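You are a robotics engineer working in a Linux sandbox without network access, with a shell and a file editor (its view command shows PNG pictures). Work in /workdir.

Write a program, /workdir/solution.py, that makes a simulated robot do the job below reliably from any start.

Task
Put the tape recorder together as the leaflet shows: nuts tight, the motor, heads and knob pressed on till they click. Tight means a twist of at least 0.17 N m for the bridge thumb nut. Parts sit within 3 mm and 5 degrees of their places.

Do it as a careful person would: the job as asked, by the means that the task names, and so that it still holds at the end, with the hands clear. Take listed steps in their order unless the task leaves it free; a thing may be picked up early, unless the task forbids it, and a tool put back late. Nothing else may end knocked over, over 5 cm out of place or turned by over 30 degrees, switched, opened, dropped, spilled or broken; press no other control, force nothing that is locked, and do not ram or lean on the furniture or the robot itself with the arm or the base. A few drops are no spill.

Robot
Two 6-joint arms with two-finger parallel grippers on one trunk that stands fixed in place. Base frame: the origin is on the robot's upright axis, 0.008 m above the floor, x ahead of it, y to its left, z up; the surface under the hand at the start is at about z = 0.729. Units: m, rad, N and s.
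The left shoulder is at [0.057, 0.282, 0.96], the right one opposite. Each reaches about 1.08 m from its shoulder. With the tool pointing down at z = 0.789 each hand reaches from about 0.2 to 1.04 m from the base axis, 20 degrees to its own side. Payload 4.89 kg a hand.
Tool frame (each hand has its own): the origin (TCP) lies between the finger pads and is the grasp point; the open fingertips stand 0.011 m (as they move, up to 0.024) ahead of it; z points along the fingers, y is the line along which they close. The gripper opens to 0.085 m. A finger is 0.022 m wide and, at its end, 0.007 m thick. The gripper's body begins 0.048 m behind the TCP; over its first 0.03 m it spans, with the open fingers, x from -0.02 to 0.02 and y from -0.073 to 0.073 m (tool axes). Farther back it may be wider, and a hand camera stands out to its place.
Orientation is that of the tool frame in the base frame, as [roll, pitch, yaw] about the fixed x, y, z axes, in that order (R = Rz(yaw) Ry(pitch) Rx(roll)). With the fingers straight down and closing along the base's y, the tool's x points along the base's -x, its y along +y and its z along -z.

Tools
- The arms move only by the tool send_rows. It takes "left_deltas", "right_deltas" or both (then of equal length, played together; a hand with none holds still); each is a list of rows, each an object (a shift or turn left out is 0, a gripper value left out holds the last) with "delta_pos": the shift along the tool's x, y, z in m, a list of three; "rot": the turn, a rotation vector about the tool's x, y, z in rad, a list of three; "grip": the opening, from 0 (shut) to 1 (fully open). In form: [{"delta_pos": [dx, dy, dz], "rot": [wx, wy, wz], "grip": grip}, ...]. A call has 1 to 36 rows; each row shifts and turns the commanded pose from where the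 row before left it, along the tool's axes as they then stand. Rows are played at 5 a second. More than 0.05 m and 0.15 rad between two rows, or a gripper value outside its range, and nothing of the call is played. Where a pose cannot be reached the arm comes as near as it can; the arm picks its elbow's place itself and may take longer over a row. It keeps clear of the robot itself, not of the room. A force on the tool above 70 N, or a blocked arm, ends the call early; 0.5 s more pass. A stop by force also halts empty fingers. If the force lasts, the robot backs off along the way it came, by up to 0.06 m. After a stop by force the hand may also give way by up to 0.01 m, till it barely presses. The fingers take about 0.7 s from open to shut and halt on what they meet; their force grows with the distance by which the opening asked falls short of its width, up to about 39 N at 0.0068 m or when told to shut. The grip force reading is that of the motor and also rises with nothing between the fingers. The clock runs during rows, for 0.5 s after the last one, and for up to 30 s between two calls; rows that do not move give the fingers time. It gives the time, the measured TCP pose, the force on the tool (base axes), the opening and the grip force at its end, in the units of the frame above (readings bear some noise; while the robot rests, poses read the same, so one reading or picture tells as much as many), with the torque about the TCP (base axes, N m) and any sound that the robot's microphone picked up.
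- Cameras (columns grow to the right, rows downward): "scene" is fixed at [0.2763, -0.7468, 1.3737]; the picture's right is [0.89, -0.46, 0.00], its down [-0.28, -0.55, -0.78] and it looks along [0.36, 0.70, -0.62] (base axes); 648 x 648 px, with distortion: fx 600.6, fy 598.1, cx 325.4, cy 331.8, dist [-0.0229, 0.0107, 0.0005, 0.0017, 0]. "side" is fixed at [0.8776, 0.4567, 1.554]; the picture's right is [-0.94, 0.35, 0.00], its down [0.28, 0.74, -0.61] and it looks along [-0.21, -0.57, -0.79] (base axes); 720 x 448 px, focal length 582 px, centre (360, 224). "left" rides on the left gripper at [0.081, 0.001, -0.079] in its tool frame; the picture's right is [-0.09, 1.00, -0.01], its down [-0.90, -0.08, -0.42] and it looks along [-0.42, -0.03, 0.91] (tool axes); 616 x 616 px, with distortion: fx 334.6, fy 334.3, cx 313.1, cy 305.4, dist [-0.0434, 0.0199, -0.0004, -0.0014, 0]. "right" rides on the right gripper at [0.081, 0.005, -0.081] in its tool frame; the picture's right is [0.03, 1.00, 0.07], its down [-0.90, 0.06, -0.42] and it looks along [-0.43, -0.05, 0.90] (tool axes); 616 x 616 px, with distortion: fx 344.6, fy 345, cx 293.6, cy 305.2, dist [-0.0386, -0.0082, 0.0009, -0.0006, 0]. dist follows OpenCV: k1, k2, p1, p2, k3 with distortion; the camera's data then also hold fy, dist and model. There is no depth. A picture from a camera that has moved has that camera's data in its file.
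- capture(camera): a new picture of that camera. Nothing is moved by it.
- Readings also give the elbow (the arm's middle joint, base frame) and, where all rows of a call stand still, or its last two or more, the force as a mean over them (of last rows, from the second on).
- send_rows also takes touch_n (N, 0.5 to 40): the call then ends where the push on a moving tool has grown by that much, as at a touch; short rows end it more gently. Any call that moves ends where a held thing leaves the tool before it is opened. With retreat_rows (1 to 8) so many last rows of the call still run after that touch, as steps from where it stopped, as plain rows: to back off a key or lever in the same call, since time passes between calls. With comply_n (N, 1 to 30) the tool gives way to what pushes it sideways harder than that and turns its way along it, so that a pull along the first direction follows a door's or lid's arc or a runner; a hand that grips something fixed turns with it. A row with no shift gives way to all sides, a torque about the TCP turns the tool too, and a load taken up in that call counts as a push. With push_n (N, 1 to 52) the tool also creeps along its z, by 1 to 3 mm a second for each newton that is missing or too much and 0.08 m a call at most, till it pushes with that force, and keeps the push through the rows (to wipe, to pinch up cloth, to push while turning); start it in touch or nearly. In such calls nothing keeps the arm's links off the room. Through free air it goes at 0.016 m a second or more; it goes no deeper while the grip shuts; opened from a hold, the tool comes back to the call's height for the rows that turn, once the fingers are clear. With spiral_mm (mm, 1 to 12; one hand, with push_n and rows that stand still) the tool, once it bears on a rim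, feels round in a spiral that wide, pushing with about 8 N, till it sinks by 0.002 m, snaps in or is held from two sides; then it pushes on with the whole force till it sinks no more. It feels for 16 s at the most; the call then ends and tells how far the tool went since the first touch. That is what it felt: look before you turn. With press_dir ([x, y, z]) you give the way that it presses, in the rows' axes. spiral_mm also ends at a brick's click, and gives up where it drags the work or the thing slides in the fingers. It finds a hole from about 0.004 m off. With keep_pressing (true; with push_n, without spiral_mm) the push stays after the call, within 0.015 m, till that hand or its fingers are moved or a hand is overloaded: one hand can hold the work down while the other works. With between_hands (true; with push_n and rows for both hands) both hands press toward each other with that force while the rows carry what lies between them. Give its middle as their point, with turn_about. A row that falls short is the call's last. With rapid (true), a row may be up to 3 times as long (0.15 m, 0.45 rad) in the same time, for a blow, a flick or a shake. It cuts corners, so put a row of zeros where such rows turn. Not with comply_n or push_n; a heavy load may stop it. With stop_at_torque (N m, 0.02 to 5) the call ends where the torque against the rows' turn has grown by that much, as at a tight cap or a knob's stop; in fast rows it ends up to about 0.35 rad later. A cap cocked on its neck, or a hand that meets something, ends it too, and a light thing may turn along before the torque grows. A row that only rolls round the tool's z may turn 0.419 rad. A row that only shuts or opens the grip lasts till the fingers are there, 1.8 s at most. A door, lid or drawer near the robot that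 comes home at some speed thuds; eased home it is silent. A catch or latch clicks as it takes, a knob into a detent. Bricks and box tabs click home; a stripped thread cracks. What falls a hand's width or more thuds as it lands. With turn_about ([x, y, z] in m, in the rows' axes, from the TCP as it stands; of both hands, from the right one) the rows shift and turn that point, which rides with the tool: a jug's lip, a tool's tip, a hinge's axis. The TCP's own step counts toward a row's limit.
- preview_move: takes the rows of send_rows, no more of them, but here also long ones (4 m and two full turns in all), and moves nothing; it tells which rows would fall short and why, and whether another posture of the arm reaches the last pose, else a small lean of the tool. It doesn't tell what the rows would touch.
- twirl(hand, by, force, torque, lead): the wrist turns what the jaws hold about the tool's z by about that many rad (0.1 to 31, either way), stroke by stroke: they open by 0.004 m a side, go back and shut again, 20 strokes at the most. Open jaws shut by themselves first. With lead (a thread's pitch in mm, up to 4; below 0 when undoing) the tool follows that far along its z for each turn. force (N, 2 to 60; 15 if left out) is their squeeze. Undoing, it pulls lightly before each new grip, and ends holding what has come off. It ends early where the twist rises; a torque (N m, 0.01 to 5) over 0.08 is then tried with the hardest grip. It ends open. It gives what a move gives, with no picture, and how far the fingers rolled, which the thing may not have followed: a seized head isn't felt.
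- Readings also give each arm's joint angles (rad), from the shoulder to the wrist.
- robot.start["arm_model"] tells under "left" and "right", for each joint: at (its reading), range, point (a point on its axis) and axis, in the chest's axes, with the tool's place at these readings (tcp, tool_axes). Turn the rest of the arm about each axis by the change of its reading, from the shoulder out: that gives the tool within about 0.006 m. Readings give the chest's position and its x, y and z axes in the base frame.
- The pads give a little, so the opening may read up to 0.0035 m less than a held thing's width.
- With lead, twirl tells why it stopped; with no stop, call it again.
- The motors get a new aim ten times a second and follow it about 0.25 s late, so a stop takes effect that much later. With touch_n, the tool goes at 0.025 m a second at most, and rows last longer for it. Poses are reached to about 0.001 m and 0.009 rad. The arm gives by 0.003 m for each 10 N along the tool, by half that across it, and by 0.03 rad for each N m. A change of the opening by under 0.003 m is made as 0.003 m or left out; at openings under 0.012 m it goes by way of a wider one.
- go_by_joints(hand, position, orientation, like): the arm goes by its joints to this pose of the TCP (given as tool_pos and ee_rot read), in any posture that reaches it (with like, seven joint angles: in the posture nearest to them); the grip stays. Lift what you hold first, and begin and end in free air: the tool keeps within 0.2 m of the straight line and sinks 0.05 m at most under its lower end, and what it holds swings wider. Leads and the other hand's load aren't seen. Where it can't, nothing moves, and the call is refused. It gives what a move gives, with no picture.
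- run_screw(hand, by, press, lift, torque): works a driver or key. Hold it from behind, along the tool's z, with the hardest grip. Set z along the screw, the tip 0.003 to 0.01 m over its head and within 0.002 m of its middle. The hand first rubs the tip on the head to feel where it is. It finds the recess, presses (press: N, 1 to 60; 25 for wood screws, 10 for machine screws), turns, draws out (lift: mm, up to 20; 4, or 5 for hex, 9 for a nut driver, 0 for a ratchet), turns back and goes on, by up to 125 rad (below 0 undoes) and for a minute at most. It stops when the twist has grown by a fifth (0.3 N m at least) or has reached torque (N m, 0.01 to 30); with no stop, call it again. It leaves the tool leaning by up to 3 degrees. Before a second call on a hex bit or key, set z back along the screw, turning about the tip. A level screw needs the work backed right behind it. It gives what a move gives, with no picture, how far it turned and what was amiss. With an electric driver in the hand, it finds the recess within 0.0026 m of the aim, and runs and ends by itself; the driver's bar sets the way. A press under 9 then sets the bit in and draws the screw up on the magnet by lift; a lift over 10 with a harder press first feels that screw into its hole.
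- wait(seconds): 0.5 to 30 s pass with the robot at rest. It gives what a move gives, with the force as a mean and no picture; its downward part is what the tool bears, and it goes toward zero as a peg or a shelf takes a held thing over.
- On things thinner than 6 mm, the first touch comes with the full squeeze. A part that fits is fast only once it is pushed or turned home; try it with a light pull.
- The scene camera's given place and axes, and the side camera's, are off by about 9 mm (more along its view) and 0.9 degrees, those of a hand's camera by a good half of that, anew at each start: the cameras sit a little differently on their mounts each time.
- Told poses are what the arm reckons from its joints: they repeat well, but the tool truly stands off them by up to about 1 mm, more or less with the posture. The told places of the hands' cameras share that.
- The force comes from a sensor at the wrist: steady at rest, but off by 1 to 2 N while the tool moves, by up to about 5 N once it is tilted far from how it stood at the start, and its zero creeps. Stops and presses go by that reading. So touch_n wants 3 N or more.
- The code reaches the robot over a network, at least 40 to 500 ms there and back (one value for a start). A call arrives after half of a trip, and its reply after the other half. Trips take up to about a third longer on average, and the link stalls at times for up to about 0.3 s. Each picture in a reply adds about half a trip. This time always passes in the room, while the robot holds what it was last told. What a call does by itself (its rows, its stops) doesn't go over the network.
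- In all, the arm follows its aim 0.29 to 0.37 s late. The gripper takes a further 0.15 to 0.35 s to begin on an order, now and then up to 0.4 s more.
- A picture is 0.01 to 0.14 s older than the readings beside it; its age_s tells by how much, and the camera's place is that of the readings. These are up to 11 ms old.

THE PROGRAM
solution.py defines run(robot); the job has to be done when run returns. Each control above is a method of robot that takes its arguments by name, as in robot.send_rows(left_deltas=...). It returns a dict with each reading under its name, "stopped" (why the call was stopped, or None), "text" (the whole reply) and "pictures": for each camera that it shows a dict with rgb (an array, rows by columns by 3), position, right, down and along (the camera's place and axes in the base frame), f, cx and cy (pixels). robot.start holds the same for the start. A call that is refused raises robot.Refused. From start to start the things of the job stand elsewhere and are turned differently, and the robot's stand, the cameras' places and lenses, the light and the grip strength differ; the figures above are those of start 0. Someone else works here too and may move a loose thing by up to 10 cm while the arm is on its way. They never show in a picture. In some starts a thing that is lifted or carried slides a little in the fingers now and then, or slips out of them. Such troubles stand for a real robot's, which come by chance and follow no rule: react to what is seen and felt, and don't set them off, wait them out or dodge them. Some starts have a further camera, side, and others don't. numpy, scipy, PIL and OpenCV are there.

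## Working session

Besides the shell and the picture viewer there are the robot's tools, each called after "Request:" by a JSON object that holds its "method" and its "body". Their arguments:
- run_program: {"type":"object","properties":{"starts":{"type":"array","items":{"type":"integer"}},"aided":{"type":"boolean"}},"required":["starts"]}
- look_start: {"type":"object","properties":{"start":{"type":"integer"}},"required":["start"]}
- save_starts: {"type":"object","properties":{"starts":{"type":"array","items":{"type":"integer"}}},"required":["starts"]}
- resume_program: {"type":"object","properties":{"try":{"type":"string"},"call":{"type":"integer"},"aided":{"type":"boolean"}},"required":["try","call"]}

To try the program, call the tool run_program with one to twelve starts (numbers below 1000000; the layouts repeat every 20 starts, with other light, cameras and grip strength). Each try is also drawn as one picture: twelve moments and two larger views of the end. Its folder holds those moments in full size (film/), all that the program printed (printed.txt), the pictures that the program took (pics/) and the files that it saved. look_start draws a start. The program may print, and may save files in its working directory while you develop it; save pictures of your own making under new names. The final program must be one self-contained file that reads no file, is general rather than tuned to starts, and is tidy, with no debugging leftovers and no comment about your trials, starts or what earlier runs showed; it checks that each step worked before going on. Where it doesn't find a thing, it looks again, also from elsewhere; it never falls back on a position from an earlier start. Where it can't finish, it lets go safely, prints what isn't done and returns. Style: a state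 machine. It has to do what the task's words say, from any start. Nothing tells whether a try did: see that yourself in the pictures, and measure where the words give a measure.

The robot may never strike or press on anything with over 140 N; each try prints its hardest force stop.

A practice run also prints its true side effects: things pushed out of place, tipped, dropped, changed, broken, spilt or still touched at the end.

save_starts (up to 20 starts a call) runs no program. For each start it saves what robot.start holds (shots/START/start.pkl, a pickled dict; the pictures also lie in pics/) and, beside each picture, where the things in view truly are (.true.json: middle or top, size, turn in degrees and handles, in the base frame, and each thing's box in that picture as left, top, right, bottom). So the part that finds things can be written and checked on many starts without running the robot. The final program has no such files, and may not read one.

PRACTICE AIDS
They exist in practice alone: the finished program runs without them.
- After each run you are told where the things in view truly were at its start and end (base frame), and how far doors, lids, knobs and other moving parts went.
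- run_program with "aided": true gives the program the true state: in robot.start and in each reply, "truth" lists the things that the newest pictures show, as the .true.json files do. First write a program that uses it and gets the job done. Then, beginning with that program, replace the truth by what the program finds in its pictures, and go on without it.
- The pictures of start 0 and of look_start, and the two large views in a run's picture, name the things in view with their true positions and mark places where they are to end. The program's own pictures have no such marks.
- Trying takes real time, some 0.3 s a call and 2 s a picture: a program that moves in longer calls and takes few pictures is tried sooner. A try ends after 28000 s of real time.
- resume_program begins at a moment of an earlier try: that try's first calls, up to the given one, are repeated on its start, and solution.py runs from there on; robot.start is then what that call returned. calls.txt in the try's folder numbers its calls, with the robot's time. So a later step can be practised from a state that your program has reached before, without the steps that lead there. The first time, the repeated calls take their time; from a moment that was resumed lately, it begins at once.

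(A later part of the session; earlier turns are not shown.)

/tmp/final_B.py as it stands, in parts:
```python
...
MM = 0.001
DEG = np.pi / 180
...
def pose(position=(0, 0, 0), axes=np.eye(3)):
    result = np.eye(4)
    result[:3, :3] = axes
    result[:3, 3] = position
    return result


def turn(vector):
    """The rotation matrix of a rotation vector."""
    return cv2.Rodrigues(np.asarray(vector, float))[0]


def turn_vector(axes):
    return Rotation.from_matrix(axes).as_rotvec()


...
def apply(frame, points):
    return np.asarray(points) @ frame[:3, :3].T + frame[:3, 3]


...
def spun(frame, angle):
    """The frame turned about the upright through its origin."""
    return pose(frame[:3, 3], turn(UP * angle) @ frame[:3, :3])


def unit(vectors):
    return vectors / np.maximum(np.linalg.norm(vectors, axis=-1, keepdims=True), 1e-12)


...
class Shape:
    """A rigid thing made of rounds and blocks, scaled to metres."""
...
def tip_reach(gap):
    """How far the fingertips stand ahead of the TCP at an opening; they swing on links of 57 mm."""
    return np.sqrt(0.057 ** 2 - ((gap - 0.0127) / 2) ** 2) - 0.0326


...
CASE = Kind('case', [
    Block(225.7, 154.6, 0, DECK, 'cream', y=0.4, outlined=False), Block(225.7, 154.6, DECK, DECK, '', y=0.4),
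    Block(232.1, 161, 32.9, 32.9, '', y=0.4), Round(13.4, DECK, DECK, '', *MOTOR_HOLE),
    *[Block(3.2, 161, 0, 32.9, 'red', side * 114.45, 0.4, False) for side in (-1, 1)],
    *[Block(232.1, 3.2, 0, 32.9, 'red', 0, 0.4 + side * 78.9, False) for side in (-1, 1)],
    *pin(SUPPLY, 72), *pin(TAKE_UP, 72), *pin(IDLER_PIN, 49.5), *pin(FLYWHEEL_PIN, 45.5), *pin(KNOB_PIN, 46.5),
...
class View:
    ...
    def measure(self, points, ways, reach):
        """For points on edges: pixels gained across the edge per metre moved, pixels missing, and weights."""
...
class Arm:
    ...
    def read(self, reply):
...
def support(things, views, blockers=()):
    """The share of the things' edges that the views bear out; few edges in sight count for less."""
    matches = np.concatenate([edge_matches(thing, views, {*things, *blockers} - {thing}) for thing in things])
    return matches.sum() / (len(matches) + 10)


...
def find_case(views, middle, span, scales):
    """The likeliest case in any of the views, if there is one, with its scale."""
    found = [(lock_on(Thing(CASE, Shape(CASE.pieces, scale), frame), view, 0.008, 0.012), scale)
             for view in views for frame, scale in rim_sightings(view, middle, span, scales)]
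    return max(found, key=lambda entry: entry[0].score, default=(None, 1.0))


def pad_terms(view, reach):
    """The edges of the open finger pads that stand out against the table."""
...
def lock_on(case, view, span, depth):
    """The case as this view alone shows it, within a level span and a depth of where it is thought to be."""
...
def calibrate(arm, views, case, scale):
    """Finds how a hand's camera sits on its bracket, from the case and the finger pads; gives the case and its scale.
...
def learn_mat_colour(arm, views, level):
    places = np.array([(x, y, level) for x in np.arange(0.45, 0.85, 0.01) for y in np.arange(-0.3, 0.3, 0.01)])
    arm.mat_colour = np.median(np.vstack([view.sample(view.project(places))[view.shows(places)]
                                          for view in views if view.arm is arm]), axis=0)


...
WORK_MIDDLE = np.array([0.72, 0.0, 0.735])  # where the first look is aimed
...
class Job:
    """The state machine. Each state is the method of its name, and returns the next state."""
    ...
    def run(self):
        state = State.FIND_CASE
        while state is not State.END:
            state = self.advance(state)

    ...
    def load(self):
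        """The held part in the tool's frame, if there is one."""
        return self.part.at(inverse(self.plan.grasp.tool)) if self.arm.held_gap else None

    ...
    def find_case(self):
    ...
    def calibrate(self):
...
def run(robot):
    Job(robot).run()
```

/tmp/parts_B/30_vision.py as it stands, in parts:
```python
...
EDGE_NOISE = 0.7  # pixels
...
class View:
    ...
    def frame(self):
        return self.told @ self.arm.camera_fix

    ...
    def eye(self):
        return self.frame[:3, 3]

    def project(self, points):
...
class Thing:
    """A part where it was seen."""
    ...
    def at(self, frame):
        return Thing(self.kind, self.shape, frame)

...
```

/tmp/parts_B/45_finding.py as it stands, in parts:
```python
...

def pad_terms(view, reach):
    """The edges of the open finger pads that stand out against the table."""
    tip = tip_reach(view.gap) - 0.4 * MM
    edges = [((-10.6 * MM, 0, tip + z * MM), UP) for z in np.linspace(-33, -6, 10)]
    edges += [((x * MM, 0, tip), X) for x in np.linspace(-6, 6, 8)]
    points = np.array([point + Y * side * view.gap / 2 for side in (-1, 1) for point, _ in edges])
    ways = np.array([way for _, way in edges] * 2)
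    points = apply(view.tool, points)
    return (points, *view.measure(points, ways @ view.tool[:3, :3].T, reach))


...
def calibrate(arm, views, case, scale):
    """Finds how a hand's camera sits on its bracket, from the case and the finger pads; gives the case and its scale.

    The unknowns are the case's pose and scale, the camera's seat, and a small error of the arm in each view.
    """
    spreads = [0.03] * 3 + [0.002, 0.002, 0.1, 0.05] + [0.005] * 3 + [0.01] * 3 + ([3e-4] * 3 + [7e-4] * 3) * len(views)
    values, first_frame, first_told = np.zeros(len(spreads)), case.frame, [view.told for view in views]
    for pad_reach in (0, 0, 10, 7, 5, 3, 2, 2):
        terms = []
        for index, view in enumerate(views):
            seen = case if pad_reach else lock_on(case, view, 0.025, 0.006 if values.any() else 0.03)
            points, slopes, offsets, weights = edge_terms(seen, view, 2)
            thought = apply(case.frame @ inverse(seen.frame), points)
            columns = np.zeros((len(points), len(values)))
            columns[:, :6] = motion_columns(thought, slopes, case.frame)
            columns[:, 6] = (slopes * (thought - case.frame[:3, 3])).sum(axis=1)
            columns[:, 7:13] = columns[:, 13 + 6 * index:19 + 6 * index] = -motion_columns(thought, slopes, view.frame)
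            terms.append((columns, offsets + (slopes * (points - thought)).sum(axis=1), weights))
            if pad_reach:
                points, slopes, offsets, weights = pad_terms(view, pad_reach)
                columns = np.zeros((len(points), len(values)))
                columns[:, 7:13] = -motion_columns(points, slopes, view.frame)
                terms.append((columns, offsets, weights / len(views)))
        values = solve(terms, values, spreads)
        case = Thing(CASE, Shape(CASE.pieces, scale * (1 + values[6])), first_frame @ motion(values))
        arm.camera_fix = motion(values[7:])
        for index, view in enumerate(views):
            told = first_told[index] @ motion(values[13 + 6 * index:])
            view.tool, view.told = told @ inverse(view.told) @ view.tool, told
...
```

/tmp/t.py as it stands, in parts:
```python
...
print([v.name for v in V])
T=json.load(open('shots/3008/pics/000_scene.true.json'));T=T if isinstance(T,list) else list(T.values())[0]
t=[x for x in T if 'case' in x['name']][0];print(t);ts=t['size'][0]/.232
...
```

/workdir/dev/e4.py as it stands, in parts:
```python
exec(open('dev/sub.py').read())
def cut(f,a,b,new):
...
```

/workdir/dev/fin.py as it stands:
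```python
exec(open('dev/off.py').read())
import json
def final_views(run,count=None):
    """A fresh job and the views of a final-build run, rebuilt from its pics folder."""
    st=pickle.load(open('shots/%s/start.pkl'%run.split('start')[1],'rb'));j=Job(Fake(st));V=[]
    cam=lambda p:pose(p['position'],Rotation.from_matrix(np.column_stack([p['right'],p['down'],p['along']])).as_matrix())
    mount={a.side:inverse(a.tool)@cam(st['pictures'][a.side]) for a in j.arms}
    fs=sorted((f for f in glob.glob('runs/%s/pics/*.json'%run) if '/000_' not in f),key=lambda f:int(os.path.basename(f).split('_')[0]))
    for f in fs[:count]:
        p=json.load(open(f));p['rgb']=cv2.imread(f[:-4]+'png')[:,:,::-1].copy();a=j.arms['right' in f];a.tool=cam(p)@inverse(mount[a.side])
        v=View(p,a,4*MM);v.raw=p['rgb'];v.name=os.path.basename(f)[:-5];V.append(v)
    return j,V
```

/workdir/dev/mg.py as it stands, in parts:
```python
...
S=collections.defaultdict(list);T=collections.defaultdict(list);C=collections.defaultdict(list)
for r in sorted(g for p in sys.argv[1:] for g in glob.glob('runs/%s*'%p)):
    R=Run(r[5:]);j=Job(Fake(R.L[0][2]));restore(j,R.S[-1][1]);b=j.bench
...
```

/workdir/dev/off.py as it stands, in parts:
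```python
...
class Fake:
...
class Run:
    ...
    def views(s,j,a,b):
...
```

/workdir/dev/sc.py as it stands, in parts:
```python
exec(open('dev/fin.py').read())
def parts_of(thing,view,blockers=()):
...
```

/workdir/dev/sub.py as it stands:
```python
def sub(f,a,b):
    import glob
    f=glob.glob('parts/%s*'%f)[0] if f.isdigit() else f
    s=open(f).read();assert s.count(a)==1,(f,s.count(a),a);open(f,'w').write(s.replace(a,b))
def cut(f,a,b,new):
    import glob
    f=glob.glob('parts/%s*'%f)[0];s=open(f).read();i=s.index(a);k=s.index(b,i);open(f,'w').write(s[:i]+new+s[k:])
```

```bash
cd /workdir && head -c 500 shots/3008/pics/000_scene.true.json; echo; sed -i 's/list(T.values())\[0\]/next(v for v in T.values() if isinstance(v,list) and v and isinstance(v[0],dict))/' /tmp/t.py; python /tmp/t.py
```

```text
{"time_s": 0.0, "things": [{"name": "tape recorder case", "centre": [0.679, -0.028, 0.78], "size": [0.223, 0.155, 0.069], "yaw": 173.0, "tilt": 0, "foot_top_z": [0.745, 0.814], "box": [234, 320, 415, 441]}, {"name": "capstan flywheel", "centre": [0.564, 0.168, 0.765], "size": [0.052, 0.052, 0.04], "yaw": 58.0, "tilt": 0, "foot_top_z": [0.745, 0.785], "box": [165, 347, 200, 379]}, {"name": "idler wheel", "centre": [0.483, 0.085, 0.751], "size": [0.029, 0.029, 0.012], "yaw": -71.0, "tilt": 0, "foo
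['007_left', '015_right', '020_right', '025_right', '030_right', '035_right', '040_right', '045_right', '050_right', '058_left', '063_left', '068_left', '073_left', '078_left', '083_left', '087_left']
{'name': 'tape recorder case', 'centre': [0.679, -0.028, 0.78], 'size': [0.223, 0.155, 0.069], 'yaw': 173.0, 'tilt': 0, 'foot_top_z': [0.745, 0.814], 'box': [234, 320, 415, 441]}
true scale 0.9612068965517241 level 0.7455
found [675.3 -32.8 732. ] 173.37741432201148 1.0010000000000001 0.7179452083625341
  lock [680.2 -30.9 732.7] 0.73
  lock [680.6 -24.7 732.8] 0.76
  lock [686.9 -25.2 733.6] 0.71
  lock [680.7 -31.4 734.1] 0.21
  lock [680.4 -25.7 732.8] 0.26
  lock [690.8 -23.2 731.1] 0.26
right [679.1 -28.  745.7] 0.9563 fix [ 0.3  0.2 -1.8] [-0.6  0.4  0.2] support [np.float64(0.69), np.float64(0.72), np.float64(0.76), np.float64(0.71), np.float64(0.45), np.float64(0.43), np.float64(0.62), np.float64(0.68)] [137.4 135.8 132.4]
  pads [np.float64(0.92), np.float64(0.91), np.float64(0.92), np.float64(0.95), np.float64(0.95), np.float64(0.79), np.float64(0.87), np.float64(0.92)]
  lock [684.  -18.7 750.3] 0.76
  lock [669.2 -30.8 750.2] 0.74
  lock [675.6 -22.  740.7] 0.51
  lock [685.1 -22.  747.3] 0.19
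  lock [669.  -31.4 749.5] 0.27
  lock [674.  -23.  742.8] 0.26
left [678.8 -27.3 750.4] 0.9596 fix [-2.2  7.5  3.3] [-0.4 -0.2  0.5] support [np.float64(0.71), np.float64(0.76), np.float64(0.72), np.float64(0.54), np.float64(0.69), np.float64(0.57), np.float64(0.7), np.float64(0.74)] [127.2 132.2 122. ]
  pads [np.float64(0.51), np.float64(0.43), np.float64(0.49), np.float64(0.49), np.float64(0.43), np.float64(0.45), np.float64(0.48), np.float64(0.49)]
```

```bash
cd /workdir; sed -n 1,165p parts/30_vision.py; cat >> /tmp/t.py <<'E'
v=views[1];ims=[]
for fx in (np.eye(4),arm.camera_fix.copy()):
    arm.camera_fix=fx;p,sl,off,w=pad_terms(v,2);im=(255*(v.raw[:,:,::-1]/255.)**.6).astype(np.uint8);im=cv2.resize(im,None,fx=2.5,fy=2.5,interpolation=cv2.INTER_CUBIC)
    for q,x in zip(v.project(p),w*EDGE_NOISE**2): cv2.circle(im,tuple(np.round((q+.5)*2.5-.5).astype(int)),2,(0,255,0) if x>.3 else (255,0,255),-1)
    ims.append(im[800:1300])
cv2.imwrite('v/a.png',np.vstack(ims))
E
python /tmp/t.py >/dev/null
```

```text
# ---------------------------------------------------------------------------------------------------------- pictures

EDGE_NOISE = 0.7  # pixels
FAINT = 0.018  # the slope of the log brightness, per cell, below which an edge is lost in the grain
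DIRECTIONS = 12
COMPASS = np.array([(np.cos(angle), np.sin(angle), 0) for angle in full_circle(16) + np.pi / 16])
AROUND = np.array(list(itertools.product((-1, 0, 1), repeat=3)))
ANY = (-999, 999)
SOFTNESS = (7, 0.12, 0.2)
PAINTS = {  # ranges of hue, saturation and brightness, where the mat is a grey of brightness one
    'red': ((-16, 10), (0.33, 1), ANY), 'orange': ((12, 33), (0.55, 1), ANY), 'tan': ((14, 36), (0.25, 0.6), ANY),
    'brass': ((29, 56), (0.26, 1), ANY), 'yellow': ((34, 58), (0.45, 1), ANY), 'green': ((118, 158), (0.22, 1), ANY),
    'blue': ((204, 228), (0.38, 1), ANY), 'cream': (ANY, (0, 0.2), (0.6, 9)), 'steel': (ANY, (0, 0.13), (0.3, 9)),
    'white': (ANY, (0, 0.1), (0.7, 9)), 'dark': (ANY, (0, 0.2), (0, 1.1)), 'black': (ANY, ANY, (0, 0.5))}


class View:
    """A picture of a hand's camera, with the state of that hand."""

    def __init__(self, picture, arm, finger_margin):
        self.arm, self.tool, self.gap = arm, arm.tool.copy(), arm.gap
        self.fingers, self.finger_margin, self.loads = Shape(finger_pieces(arm.gap)), finger_margin, []
        self.image = cv2.GaussianBlur(np.asarray(picture['rgb'], np.float32), (0, 0), 0.7)
        axes = np.column_stack([picture['right'], picture['down'], picture['along']])
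        self.told = pose(picture['position'], Rotation.from_matrix(axes).as_matrix())
        self.focal = np.array([picture['f'], picture.get('fy', picture['f'])])
        self.centre = np.array([picture['cx'], picture['cy']])
        self.lens = np.asarray(picture.get('dist', np.zeros(5)), float)

    @property
    def frame(self):
        return self.told @ self.arm.camera_fix

    @property
    def eye(self):
        return self.frame[:3, 3]

    def project(self, points):
        points = apply(inverse(self.frame), points)
        depth = np.maximum(points[..., 2], 1e-3)
        x, y = np.clip(points[..., 0] / depth, -1.5, 1.5), np.clip(points[..., 1] / depth, -1.5, 1.5)
        k1, k2, p1, p2, k3 = self.lens
        square = np.minimum(x * x + y * y, 3)  # the lens model holds only as far as the picture's corners
        radial = 1 + square * (k1 + square * (k2 + square * k3))
        return np.stack([x * radial + 2 * p1 * x * y + p2 * (square + 2 * x * x),
                         y * radial + 2 * p2 * x * y + p1 * (square + 2 * y * y)], axis=-1) * self.focal + self.centre

    def rays(self, pixels):
        plane = cv2.undistortPoints(((pixels - self.centre) / self.focal)[:, None], np.eye(3), self.lens)[:, 0]
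        return unit(np.column_stack([plane, np.ones(len(plane))])) @ self.frame[:3, :3].T

    def shows(self, points):
        """Which points lie in the picture, clear of the fingers and of what they hold."""
        to_tool, pixels = inverse(self.tool), self.project(points)
        return ((pixels > 6) & (pixels < np.array(self.image.shape[1::-1]) - 7)).all(axis=1) \
            & ~self.fingers.hides(apply(to_tool, points), apply(to_tool, self.eye), self.finger_margin) \
            & in_sight(points, self.eye, self.loads)

    def sample(self, pixels):
        places = np.asarray(pixels, np.float32).reshape(len(pixels), -1, 2)
        colours = cv2.remap(self.image, places, None, cv2.INTER_CUBIC, borderMode=cv2.BORDER_REPLICATE)
        return colours.reshape(*pixels.shape[:-1], 3)

    def snap(self, pixels, normals, reach):
        """How far along each normal the nearest clear edge lies, in pixels, and how much that is worth."""
        steps = np.arange(-reach - 1, reach + 1.01, 0.5)
        along = normals[:, ::-1] * (1, -1)
        places = pixels[:, None, None] + steps[:, None, None] * normals[:, None, None] \
            + np.array([[-1], [0], [1]]) * along[:, None, None]
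        profile = self.sample(places).mean(axis=2)
        slope = np.linalg.norm(profile[:, 2:] - profile[:, :-2], axis=2)
        before, peak, after, steps = slope[:, :-2], slope[:, 1:-1], slope[:, 2:], steps[2:-2]
        merit = np.where((peak >= before) & (peak > after), np.sqrt(peak) * np.exp(-0.7 * (steps / reach) ** 2), 0)
        best = np.arange(len(pixels)), merit.argmax(axis=1)
        before, peak, after, found = before[best], peak[best], after[best], merit[best] > 0
        bend = np.minimum(before - 2 * peak + after, -1e-6)
        offsets = np.where(found, steps[best[1]] + (before - after) / 4 / bend, 0)
        return offsets, found * peak ** 2 / (peak ** 2 + 64) / (1 + (offsets / (0.3 * reach)) ** 2)

    def measure(self, points, ways, reach):
        """For points on edges: pixels gained across the edge per metre moved, pixels missing, and weights."""
        pixels = self.project(points)
        slopes = np.stack([self.project(points + axis * 1e-5) - pixels for axis in np.eye(3)], axis=1) / 1e-5
        along = (slopes * ways[:, :, None]).sum(axis=1)
        normals = unit(along)[:, ::-1] * (1, -1)
        offsets, weights = self.snap(pixels, normals, reach) if len(points) else (np.zeros(0), np.zeros(0))
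        return (slopes * normals[:, None]).sum(axis=2), offsets, weights / EDGE_NOISE ** 2


@dataclass(eq=False)
class Thing:
    """A part where it was seen."""
    kind: Kind
    shape: Shape
    frame: np.ndarray
    score: float = 0.0

    @property
    def middle(self):
        return apply(self.frame, self.shape.middle)

    @property
    def tilt(self):
        return angle_between(self.frame[:3, 2], UP)

    @property
    def corners(self):
        return apply(self.frame, self.shape.edge_points)

    def at(self, frame):
        return Thing(self.kind, self.shape, frame)

    def turned(self, vector, pivot):
        """The thing turned by a rotation vector about a pivot, both in its own frame."""
        return self.at(self.frame @ pose(pivot, turn(vector)) @ pose(-pivot))

    def hides(self, points, eye, margin=-0.1 * MM):
        back = inverse(self.frame)
        return self.shape.hides(apply(back, points), apply(back, eye), margin)

    def outline(self, eye):
        """The points and directions of the edges that the thing turns to the eye."""
        eye = apply(inverse(self.frame), eye)
        points, ways = self.shape.edges(eye)
        seen = ~self.shape.hides(points, eye)
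        return apply(self.frame, points[seen]), ways[seen] @ self.frame[:3, :3].T


def in_sight(points, eye, blockers):
    seen = np.ones(len(points), bool)
    for blocker in blockers:
        seen &= ~blocker.hides(points, eye, 0.8 * MM)
    return seen


def edge_terms(thing, view, reach, blockers=()):
    points, ways = thing.outline(view.eye)
    seen = view.shows(points) & in_sight(points, view.eye, blockers)
    return (points[seen], *view.measure(points[seen], ways[seen], reach))


def motion_columns(points, slopes, frame):
    """What a small shift and turn in a frame does to the edges' offsets."""
    return np.hstack([slopes @ frame[:3, :3], np.cross(points - frame[:3, 3], slopes) @ frame[:3, :3]])


def motion(values):
    return pose(values[:3], turn(values[3:6]))


def solve(terms, values, spreads):
    """One step of weighted least squares, with the values drawn toward zero by their spreads."""
    columns, offsets, weights = (np.concatenate(column) for column in zip(*terms))
    stiffness = 1 / np.asarray(spreads) ** 2
    return values + np.linalg.solve(columns.T @ (columns * weights[:, None]) + np.diag(stiffness),
                                    columns.T @ (offsets * weights) - stiffness * values)


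def fit(thing, views, freedom, blockers=(), reaches=(4, 3, 2, 2), axes=np.eye(3)):
    """Moves the thing till its edges lie on those in the views. Its freedom is in mm and degrees, along the axes."""
    pivot, first, values = pose(thing.middle, axes), thing.frame, np.zeros(6)
    for reach in reaches if views else ():
        terms = []
```

View /workdir/v/a.png

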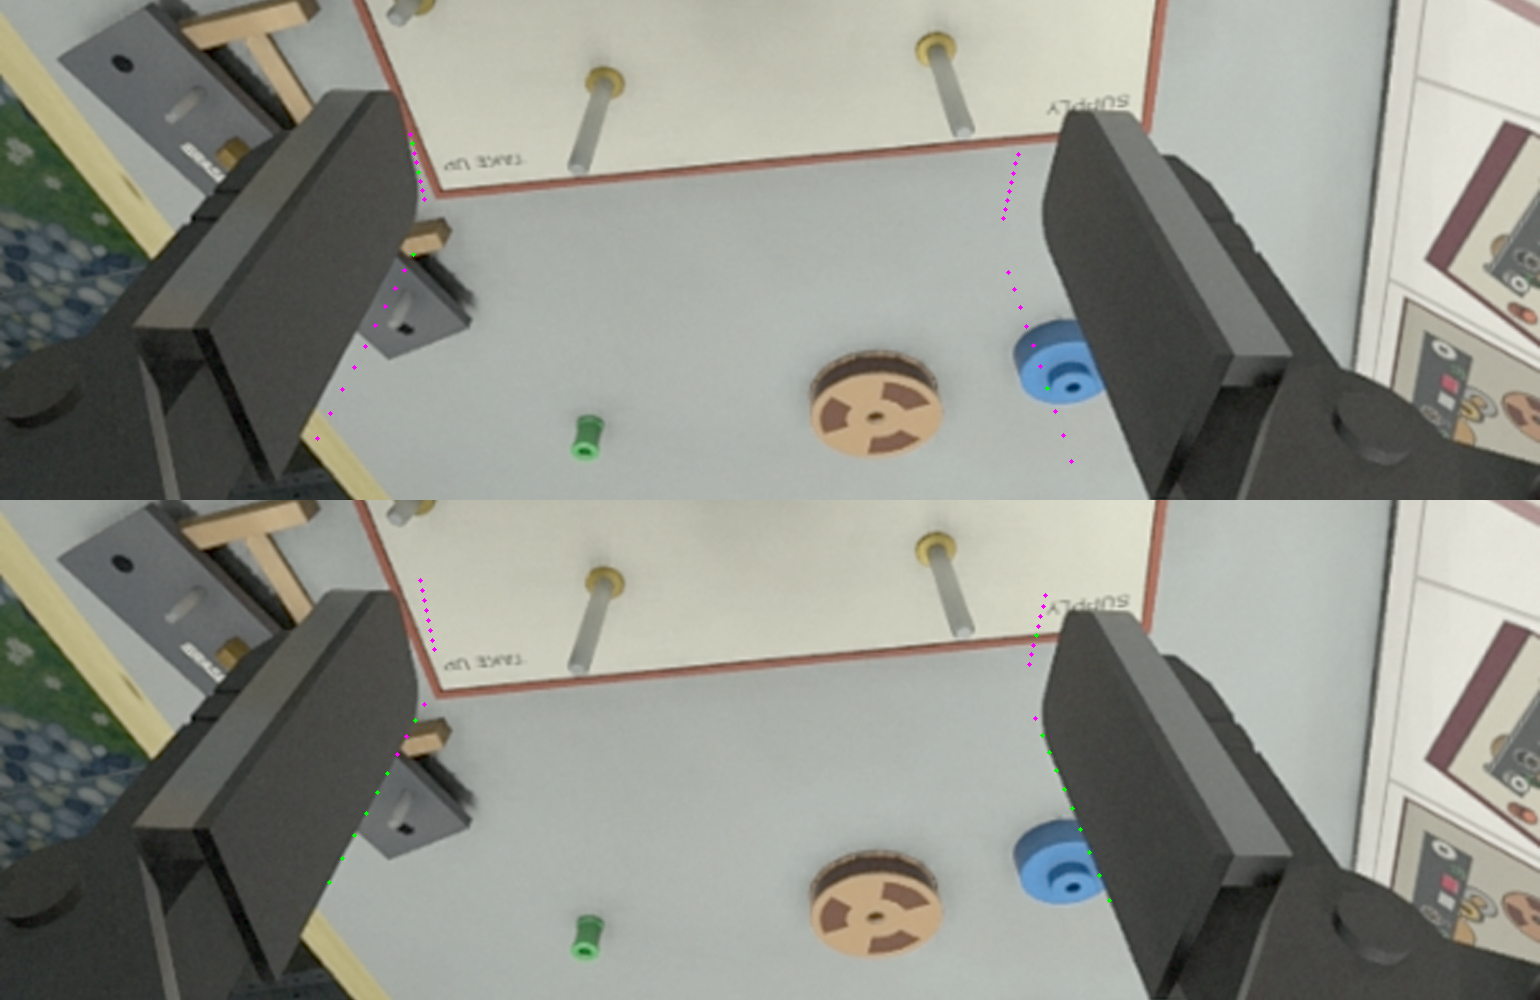

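```bash
cd /workdir && cat > dev/cal.py <<'E'
exec(open('dev/fin.py').read())
def true_case(n):
    for f in glob.glob('shots/%s/pics/*.true.json'%n):
        for t in json.load(open(f))['things']:
            if 'case' in t['name']: return t
def cal_views(run):
    if os.path.exists('runs/%s/log.pkl'%run):
        L=[];f=open('runs/%s/log.pkl'%run,'rb')
        try:
            while len(L)<110: L.append(pickle.load(f))
        except EOFError: pass
        r=Run.__new__(Run);r.L=L;j=Job(Fake(L[0][2]));V=r.views(j,0,len(L)-1)[:16]
        t=next((t for q in L for t in q[2].get('truth') or [] if 'case' in t['name']),None)
    else: j,V=final_views(run,16);t=true_case(run.split('start')[1])
    return j,V,t
def replay_cal(run,each=None):
    j,V,t=cal_views(run);level=t['centre'][2]-t['size'][2]/2;out=run[4:]
    for a in j.arms: learn_mat_colour(a,V[:2],j.bench.level)
    case,scale=find_case(V[:2],WORK_MIDDLE,.33,np.arange(.89,1.12,.037));out+=' s0 %+.3f'%(scale-t['size'][0]/.232)
    for arm in j.arms[::-1]:
        views=[v for v in V if v.arm is arm]
        case=max([lock_on(case.at(spun(case.frame,a)),v,.025,.03) for a in(0,np.pi) for v in views[1:4]],key=lambda e:e.score)
        if each: each(arm,views,case,scale,level)
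        case,s=calibrate(arm,views[:5],Thing(CASE,Shape(CASE.pieces,scale),case.frame),scale)
        learn_mat_colour(arm,views,case.frame[2,3]);m=np.mean([pad_terms(v,2)[3]*EDGE_NOISE**2 for v in views[:5]],axis=0).reshape(2,18)
        R=views[0].tool[:3,:3].T@views[0].told[:3,:3]
        out+=' | %s dz %+.1f ds %+.3f fix %s %s sup %.2f sides %.2f tips %.2f'%(arm.side[0],(case.frame[2,3]-level)*1000,s-t['size'][0]/.232,(R@arm.camera_fix[:3,3]*1000).round(1),(turn_vector(arm.camera_fix[:3,:3])/DEG).round(1),support([case],views[1:4]),m[:,:10].mean(),m[:,10:].mean())
    return out
if __name__=='__main__':
    from multiprocessing import Pool
    runs=[os.path.basename(r) for p in sys.argv[1:] for r in sorted(glob.glob('runs/%s*'%p))]
    for o in Pool(2).imap(replay_cal,runs): print(o,flush=True)
E
cat > /tmp/t.py <<'E'
__name__='x';exec(open('dev/cal.py').read())
_s=solve
def solve(t,v,s):
    r=_s(t,v,s)
    if len(v)>20: print('   ',r[:3]*1000,'%.4f'%r[6],r[7:10]*1000,r[10:13]/DEG,'tilt',r[3:5]/DEG)
    return r
print(replay_cal('037_start3008'))
E
python /tmp/t.py; grep -n "class Overhead" -A75 parts/30_vision.py | head -5
```

```text
    [ 0.8  3.5 12.2] -0.0461 [ 0.2 -0.  -0.9] [-0.6  0.4  0.2] tilt [-0.3 -0.5]
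    [ 0.7  3.6 12. ] -0.0493 [-0.  -0.5  0.2] [-0.7  0.4  0.2] tilt [-0.3 -0.6]
    [ 0.9  3.6 13.2] -0.0462 [ 0.3  0.1 -1.7] [-0.7  0.4  0.2] tilt [-0.3 -0.5]
    [ 0.9  3.6 13.2] -0.0453 [ 0.3  0.2 -1.8] [-0.6  0.4  0.2] tilt [-0.3 -0.5]
    [ 0.9  3.6 13.1] -0.0450 [ 0.3  0.2 -1.8] [-0.6  0.4  0.2] tilt [-0.3 -0.5]
    [ 0.9  3.6 13. ] -0.0449 [ 0.3  0.2 -1.8] [-0.6  0.4  0.2] tilt [-0.3 -0.5]
    [ 0.9  3.6 13. ] -0.0448 [ 0.3  0.2 -1.8] [-0.6  0.4  0.2] tilt [-0.3 -0.5]
    [ 0.9  3.5 13. ] -0.0447 [ 0.3  0.2 -1.8] [-0.6  0.4  0.2] tilt [-0.3 -0.5]
    [3.9 9.3 1.5] -0.0425 [-2.4  8.3  2.2] [-0.4 -0.2  0.5] tilt [0.3 0. ]
    [4.  9.3 1.2] -0.0421 [-2.5  8.   2.3] [-0.4 -0.2  0.5] tilt [0.3 0. ]
    [3.9 9.2 0.5] -0.0428 [-2.5  7.7  3.1] [-0.4 -0.1  0.4] tilt [ 0.3 -0. ]
    [3.9 9.2 0.5] -0.0423 [-2.3  7.7  3. ] [-0.4 -0.2  0.5] tilt [ 0.3 -0. ]
    [4.  9.2 0.6] -0.0420 [-2.2  7.8  2.9] [-0.4 -0.2  0.5] tilt [ 0.3 -0. ]
    [4.  9.1 0.6] -0.0417 [-2.2  7.8  2.9] [-0.4 -0.2  0.5] tilt [ 0.3 -0. ]
    [4.1 9.1 0.3] -0.0416 [-2.2  7.7  3.1] [-0.4 -0.2  0.5] tilt [ 0.3 -0. ]
    [4.1 9.1 0.1] -0.0413 [-2.2  7.5  3.3] [-0.4 -0.2  0.5] tilt [ 0.3 -0. ]
start3008 s0 +0.040 | r dz +0.2 ds -0.005 fix [ 0.7  0.3 -1.7] [-0.6  0.4  0.2] sup 0.74 sides 0.95 tips 0.91 | l dz +4.9 ds -0.002 fix [-8.3 -1.9 -0.6] [-0.4 -0.2  0.5] sup 0.68 sides 0.78 tips 0.08
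174:class Overhead:
175-    """A patch of a view, redrawn as from straight above, in which a thing's likeness can be slid about."""
176-
177-    def __init__(self, view, middle, span, margin, cell, stride=1):
178-        self.view, self.middle, self.cell, self.stride = view, np.array(middle, float), cell, stride
```

Request:
{"method": "save_starts", "body": {"starts": [3000,3001,3002,3003,3004,3005,3006,3007,3009,3010,3011]}}

```text
shots/3000: start.pkl, pics/000_scene.true.json, pics/000_right.true.json, pics/000_left.true.json, pics/000_side.true.json
shots/3001: start.pkl, pics/000_scene.true.json, pics/000_right.true.json, pics/000_left.true.json, pics/000_side.true.json
shots/3002: start.pkl, pics/000_scene.true.json, pics/000_right.true.json, pics/000_left.true.json, pics/000_side.true.json
shots/3003: start.pkl, pics/000_scene.true.json, pics/000_right.true.json, pics/000_left.true.json, pics/000_side.true.json
shots/3004: start.pkl, pics/000_scene.true.json, pics/000_right.true.json, pics/000_left.true.json, pics/000_side.true.json
shots/3005: start.pkl, pics/000_scene.true.json, pics/000_right.true.json, pics/000_left.true.json, pics/000_side.true.json
shots/3006: start.pkl, pics/000_scene.true.json, pics/000_right.true.json, pics/000_left.true.json, pics/000_side.true.json
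shots/3007: start.pkl, pics/000_scene.true.json, pics/000_right.true.json, pics/000_left.true.json, pics/000_side.true.json
shots/3009: start.pkl, pics/000_scene.true.json, pics/000_right.true.json, pics/000_left.true.json, pics/000_side.true.json
shots/3010: start.pkl, pics/000_scene.true.json, pics/000_right.true.json, pics/000_left.true.json, pics/000_side.true.json
shots/3011: start.pkl, pics/000_scene.true.json, pics/000_right.true.json, pics/000_left.true.json, pics/000_side.true.json
```

```bash
cd /workdir; python - <<'E'
exec(open('dev/sub.py').read())
sub('45','''def pad_terms(view, reach):
    """The edges of the open finger pads that stand out against the table."""
    tip = tip_reach(view.gap) - 0.4 * MM
''','''def pad_terms(view, reach, slide=0.0):
    """The edges of the open finger pads that stand out against the table, looked for that far along the fingers."""
    tip = tip_reach(view.gap) - 0.4 * MM
''')
sub('45','''    points = apply(view.tool, points)
    return (points, *view.measure(points, ways @ view.tool[:3, :3].T, reach))
''','''    points, shift = apply(view.tool, points), slide * view.tool[:3, 2]
    slopes, offsets, weights = view.measure(points + shift, ways @ view.tool[:3, :3].T, reach)
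    return points, slopes, offsets + slopes @ shift, weights


def pad_support(views, reach, slide=0.0):
    """The share of the finger pads' edges that the views bear out."""
    return np.mean([pad_terms(view, reach, slide)[3] for view in views]) * EDGE_NOISE ** 2
''')
sub('45','''    for pad_reach in (0, 0, 10, 7, 5, 3, 2, 2):
        terms = []
        for index, view in enumerate(views):
            seen = case if pad_reach else lock_on(case, view, 0.025, 0.006 if values.any() else 0.03)
''','''    for depth, pad_reach in itertools.zip_longest((0.03, 0.006, 0.006, 0.003), (0, 0, 9, 7, 5, 3, 2, 2, 2)):
        terms = []
        slide = depth and pad_reach and max(np.arange(-16, 17) * MM, key=functools.partial(pad_support, views, 6))
        for index, view in enumerate(views):
            seen = lock_on(case, view, 0.03, depth) if depth else case
''')
sub('45','pad_terms(view, pad_reach)\n','pad_terms(view, pad_reach, slide or 0.0)\n')
E
cat > dev/cs.py <<'E'
__name__,_n='x',__name__;exec(open('dev/cal.py').read());__name__=_n
if 'old' in sys.argv: exec(open('/tmp/parts_B/45_finding.py').read())
SIZE=float(sys.argv[1]);_cv=cal_views
def cal_views(run):
    j,V,t=_cv(run);g=np.random.default_rng(int(run.split('start')[1])+int(SIZE))
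    for a in j.arms:
        e=pose(unit(g.normal(size=3))*SIZE*MM,turn(unit(g.normal(size=3))*SIZE*.1*DEG))
        for v in V:
            if v.arm is a: v.told=v.told@e
    return j,V,t
def one(r):
    try: return replay_cal(r)
    except Exception as e: return r+' EXC '+repr(e)[:80]
from multiprocessing import Pool
import re
runs=[os.path.basename(r) for p in sys.argv[2:] for r in sorted(glob.glob('runs/%s*'%p))];D=[]
for o in Pool(2).imap(one,runs):
    d=[[float(x) for x in m] for m in re.findall(r'dz (\S+) ds (\S+) .*? sup (\S+) sides (\S+) tips (\S+)',o)];D+=d
    if not d or 'all' in sys.argv or max(abs(x[0]) for x in d)>2 or min(x[4] for x in d)<.5: print(o,flush=True)
D=np.array(D);print(len(D),'dz,ds,sup,sides,tips percentiles 0/10/50/90/100');print(np.percentile(D*[1,100,1,1,1],[0,10,50,90,100],axis=0).T)
E
time python dev/cs.py 0 037 old all; time python dev/cs.py 0 037 all
```

```text
start3000 s0 -0.032 | r dz +0.7 ds +0.001 fix [ 8.8  2.3 -4.1] [ 0.1  0.3 -0. ] sup 0.76 sides 0.91 tips 0.91 | l dz +1.1 ds -0.003 fix [ 6.  -7.5 -4.3] [-0.8 -0.1  0.2] sup 0.73 sides 0.94 tips 0.92
start3001 s0 -0.006 | r dz +0.9 ds -0.005 fix [ 2.6 -0.5 -9.6] [-0.5 -0.1  0.5] sup 0.70 sides 0.88 tips 0.83 | l dz +0.1 ds +0.002 fix [-2.6 -4.  -4.5] [-0.2  0.3  0.3] sup 0.74 sides 0.92 tips 0.92
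start3002 s0 +0.003 | r dz -0.2 ds -0.001 fix [-0.7  2.8  1.4] [0.1 0.  0.2] sup 0.79 sides 0.97 tips 0.97 | l dz -0.7 ds +0.001 fix [-9.2 -0.6  6.1] [ 0.2 -0.   0.5] sup 0.74 sides 0.87 tips 0.90
start3003 s0 +0.032 | r dz -0.0 ds -0.001 fix [-7.1 -2.6  2.5] [0.4 0.  0.4] sup 0.76 sides 0.90 tips 0.96 | l dz -0.6 ds -0.001 fix [-6.4 -0.7  4.8] [ 0.1 -0.4  0. ] sup 0.75 sides 0.93 tips 0.93
start3004 s0 +0.052 | r dz +0.5 ds -0.002 fix [ 3.7  2.7 -5. ] [ 0.   0.3 -0.5] sup 0.71 sides 0.90 tips 0.91 | l dz +0.4 ds -0.001 fix [-2.8 -0.9  6.3] [-0.3  0.   0.3] sup 0.75 sides 0.89 tips 0.84
start3005 s0 -0.037 | r dz -0.1 ds +0.001 fix [ 1.5 -4.7  3.6] [-0.2  0.5 -0.2] sup 0.72 sides 0.91 tips 0.93 | l dz +2.1 ds -0.002 fix [-6.7 -8.5 -0. ] [-0.2 -0.   0.5] sup 0.75 sides 0.93 tips 0.97
start3006 s0 -0.014 | r dz +0.4 ds +0.000 fix [-4.8  4.8  5.9] [0.1 0.  0.1] sup 0.79 sides 0.90 tips 0.86 | l dz +0.3 ds +0.002 fix [ 0.2 -0.5 -1.8] [-0.2  0.2  0.2] sup 0.78 sides 0.95 tips 0.96
start3007 s0 +0.029 | r dz -0.4 ds +0.002 fix [-2.   2.4  2. ] [-0.2  0.1  0. ] sup 0.78 sides 0.93 tips 0.97 | l dz -0.6 ds -0.003 fix [-2.5 -1.  -7.1] [0.  0.3 0.3] sup 0.68 sides 0.89 tips 0.85
start3008 s0 +0.040 | r dz +0.2 ds -0.005 fix [ 0.7  0.3 -1.7] [-0.6  0.4  0.2] sup 0.74 sides 0.95 tips 0.91 | l dz +4.9 ds -0.002 fix [-8.3 -1.9 -0.6] [-0.4 -0.2  0.5] sup 0.68 sides 0.78 tips 0.08
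start3009 s0 -0.054 | r dz +0.2 ds -0.004 fix [  3.7  -2.1 -10.2] [-0.   0.1  0.1] sup 0.74 sides 0.93 tips 0.92 | l dz +0.6 ds -0.005 fix [ 2.8 -2.5 -9.6] [-0.6  0.2 -0.1] sup 0.74 sides 0.93 tips 0.94
start3010 s0 -0.032 | r dz +0.2 ds -0.003 fix [ 1.7  3.8 -5.9] [ 0.8 -0.2  0.4] sup 0.78 sides 0.94 tips 0.91 | l dz +0.8 ds -0.005 fix [-4.  -0.9 -5.7] [-0.3 -0.2  0. ] sup 0.74 sides 0.92 tips 0.91
start3011 s0 -0.003 | r dz -0.6 ds -0.002 fix [  5.2   6.1 -10.3] [-0.2  0.2 -0.2] sup 0.71 sides 0.89 tips 0.93 | l dz -0.1 ds -0.000 fix [ 4.   1.5 -7. ] [-0.4 -0.2 -0.2] sup 0.78 sides 0.93 tips 0.94
24 dz,ds,sup,sides,tips percentiles 0/10/50/90/100
[[-0.7 -0.6  0.2  1.   4.9]
 [-0.5 -0.5 -0.2  0.2  0.2]
 [ 0.7  0.7  0.7  0.8  0.8]
 [ 0.8  0.9  0.9  0.9  1. ]
 [ 0.1  0.8  0.9  1.   1. ]]
start3000 s0 -0.032 | r dz +0.7 ds +0.001 fix [ 8.8  2.3 -4.1] [ 0.1  0.3 -0. ] sup 0.76 sides 0.91 tips 0.91 | l dz +1.2 ds -0.003 fix [ 6.  -7.5 -4.3] [-0.8 -0.1  0.2] sup 0.73 sides 0.94 tips 0.92
start3001 s0 -0.006 | r dz +0.9 ds -0.005 fix [ 2.6 -0.5 -9.6] [-0.5 -0.1  0.5] sup 0.70 sides 0.88 tips 0.83 | l dz +0.1 ds +0.002 fix [-2.6 -4.  -4.5] [-0.2  0.3  0.3] sup 0.74 sides 0.92 tips 0.92
start3002 s0 +0.003 | r dz -0.2 ds -0.001 fix [-0.7  2.8  1.4] [0.1 0.  0.2] sup 0.79 sides 0.97 tips 0.97 | l dz -0.7 ds +0.001 fix [-9.2 -0.6  6.1] [ 0.2 -0.   0.6] sup 0.74 sides 0.87 tips 0.90
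start3003 s0 +0.032 | r dz -0.0 ds -0.001 fix [-7.1 -2.6  2.5] [0.4 0.  0.4] sup 0.76 sides 0.90 tips 0.96 | l dz -0.6 ds -0.001 fix [-6.4 -0.7  4.8] [ 0.1 -0.4  0. ] sup 0.75 sides 0.93 tips 0.92
start3004 s0 +0.052 | r dz +0.5 ds -0.002 fix [ 3.7  2.7 -5. ] [ 0.   0.3 -0.5] sup 0.71 sides 0.90 tips 0.91 | l dz +0.4 ds -0.001 fix [-2.8 -0.9  6.3] [-0.3  0.   0.3] sup 0.75 sides 0.89 tips 0.84
start3005 s0 -0.037 | r dz -0.2 ds +0.001 fix [ 1.5 -4.7  3.6] [-0.2  0.5 -0.2] sup 0.72 sides 0.91 tips 0.93 | l dz +2.1 ds -0.002 fix [-6.8 -8.5 -0. ] [-0.2 -0.   0.5] sup 0.75 sides 0.94 tips 0.96
start3006 s0 -0.014 | r dz +0.4 ds +0.000 fix [-4.8  4.8  5.9] [0.1 0.  0.1] sup 0.79 sides 0.90 tips 0.86 | l dz +0.3 ds +0.002 fix [ 0.2 -0.5 -1.8] [-0.2  0.2  0.2] sup 0.78 sides 0.95 tips 0.96
start3007 s0 +0.029 | r dz -0.4 ds +0.002 fix [-2.   2.4  2. ] [-0.2  0.1  0. ] sup 0.78 sides 0.93 tips 0.97 | l dz -0.6 ds -0.003 fix [-2.5 -1.  -7.1] [0.  0.3 0.3] sup 0.68 sides 0.89 tips 0.85
start3008 s0 +0.040 | r dz +0.9 ds -0.008 fix [ 0.7  0.3 -1.7] [-0.7  0.4  0.2] sup 0.73 sides 0.93 tips 0.92 | l dz -1.1 ds -0.002 fix [-8.3 -2.   5.7] [-0.3 -0.2  0.5] sup 0.76 sides 0.90 tips 0.97
start3009 s0 -0.054 | r dz +0.2 ds -0.004 fix [  3.7  -2.1 -10.1] [-0.   0.1  0.1] sup 0.74 sides 0.93 tips 0.92 | l dz +0.6 ds -0.005 fix [ 2.8 -2.5 -9.6] [-0.6  0.2 -0.1] sup 0.74 sides 0.93 tips 0.94
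start3010 s0 -0.032 | r dz +0.2 ds -0.003 fix [ 1.7  3.8 -5.9] [ 0.8 -0.2  0.4] sup 0.78 sides 0.94 tips 0.91 | l dz +0.9 ds -0.005 fix [-4.  -0.9 -5.7] [-0.3 -0.2  0.1] sup 0.74 sides 0.92 tips 0.91
start3011 s0 -0.003 | r dz -0.6 ds -0.002 fix [  5.2   6.1 -10.3] [-0.2  0.2 -0.2] sup 0.71 sides 0.89 tips 0.93 | l dz -0.1 ds -0.000 fix [ 4.   1.5 -7. ] [-0.4 -0.2 -0.2] sup 0.78 sides 0.94 tips 0.94
24 dz,ds,sup,sides,tips percentiles 0/10/50/90/100
[[-1.1 -0.6  0.2  0.9  2.1]
 [-0.8 -0.5 -0.2  0.2  0.2]
 [ 0.7  0.7  0.7  0.8  0.8]
 [ 0.9  0.9  0.9  0.9  1. ]
 [ 0.8  0.9  0.9  1.   1. ]]
real	0m40.076s
user	1m17.070s
sys	0m0.891s

real	0m46.350s
user	1m30.096s
sys	0m0.670s
```

```bash
cd /workdir && for s in 6; do echo OLD $s; python dev/cs.py $s 037 035 036 old | cut -c1-260; echo NEW $s; python dev/cs.py $s 037 035 036| cut -c1-260; done; echo NEW 10;  python dev/cs.py 10 037 035 036| cut -c1-260
```

```text
OLD 6
start3005 s0 +0.000 | r dz -0.4 ds +0.002 fix [-1.5 -6.3 -1.5] [-0.6  0.7  0.2] sup 0.72 sides 0.90 tips 0.90 | l dz +2.2 ds -0.002 fix [ -4.7 -13.5   2.5] [0.  0.5 0.4] sup 0.75 sides 0.93 tips 0.97
start2050 s0 +0.042 | r dz +0.8 ds -0.001 fix [-5.5  1.4 15.4] [0.6 0.1 0.8] sup 0.77 sides 0.50 tips 0.41 | l dz +0.9 ds -0.005 fix [-12.3   3.6   0.1] [ 0.2 -0.3  0.4] sup 0.71 sides 0.76 tips 0.73
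68 dz,ds,sup,sides,tips percentiles 0/10/50/90/100
[[-1.  -0.7  0.3  1.2  2.2]
 [-0.9 -0.4 -0.1  0.1  0.2]
 [ 0.7  0.7  0.8  0.8  0.8]
 [ 0.5  0.6  0.8  0.9  1. ]
 [ 0.4  0.7  0.8  0.9  1. ]]
NEW 6
start3005 s0 +0.000 | r dz -0.4 ds +0.002 fix [-1.5 -6.3 -1.5] [-0.6  0.7  0.1] sup 0.72 sides 0.90 tips 0.91 | l dz +2.2 ds -0.003 fix [ -4.7 -13.5   2.5] [0.  0.5 0.4] sup 0.75 sides 0.93 tips 0.96
start2050 s0 +0.042 | r dz +0.8 ds -0.001 fix [-5.5  1.4 15.4] [0.6 0.1 0.9] sup 0.77 sides 0.50 tips 0.41 | l dz +0.9 ds -0.005 fix [-12.3   3.6   0.1] [ 0.2 -0.3  0.4] sup 0.71 sides 0.75 tips 0.73
68 dz,ds,sup,sides,tips percentiles 0/10/50/90/100
[[-0.9 -0.6  0.3  1.1  2.2]
 [-0.9 -0.5 -0.1  0.1  0.2]
 [ 0.7  0.7  0.8  0.8  0.8]
 [ 0.5  0.7  0.8  0.9  1. ]
 [ 0.4  0.6  0.8  0.9  1. ]]
NEW 10
start3005 s0 -0.037 | r dz -0.8 ds +0.002 fix [ 3.2  1.1 11.4] [-0.1  1.1 -0.8] sup 0.70 sides 0.85 tips 0.78 | l dz +2.1 ds -0.002 fix [ -5.  -17.1  -4.8] [-0.9 -0.6  0.9] sup 0.75 sides 0.87 tips 0.94
start2050 s0 +0.005 | r dz +0.9 ds -0.001 fix [-11.1  -8.3   7.4] [-0.  -0.5 -0. ] sup 0.77 sides 0.51 tips 0.46 | l dz +0.6 ds -0.004 fix [-9.5 -9.5  1.7] [-0.8 -0.4 -0.3] sup 0.71 sides 0.75 tips 0.73
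68 dz,ds,sup,sides,tips percentiles 0/10/50/90/100
[[-1.4 -0.8  0.2  1.3  2.1]
 [-0.9 -0.4 -0.1  0.2  0.3]
 [ 0.7  0.7  0.7  0.8  0.8]
 [ 0.5  0.6  0.8  0.9  1. ]
 [ 0.5  0.6  0.8  0.9  1. ]]
```

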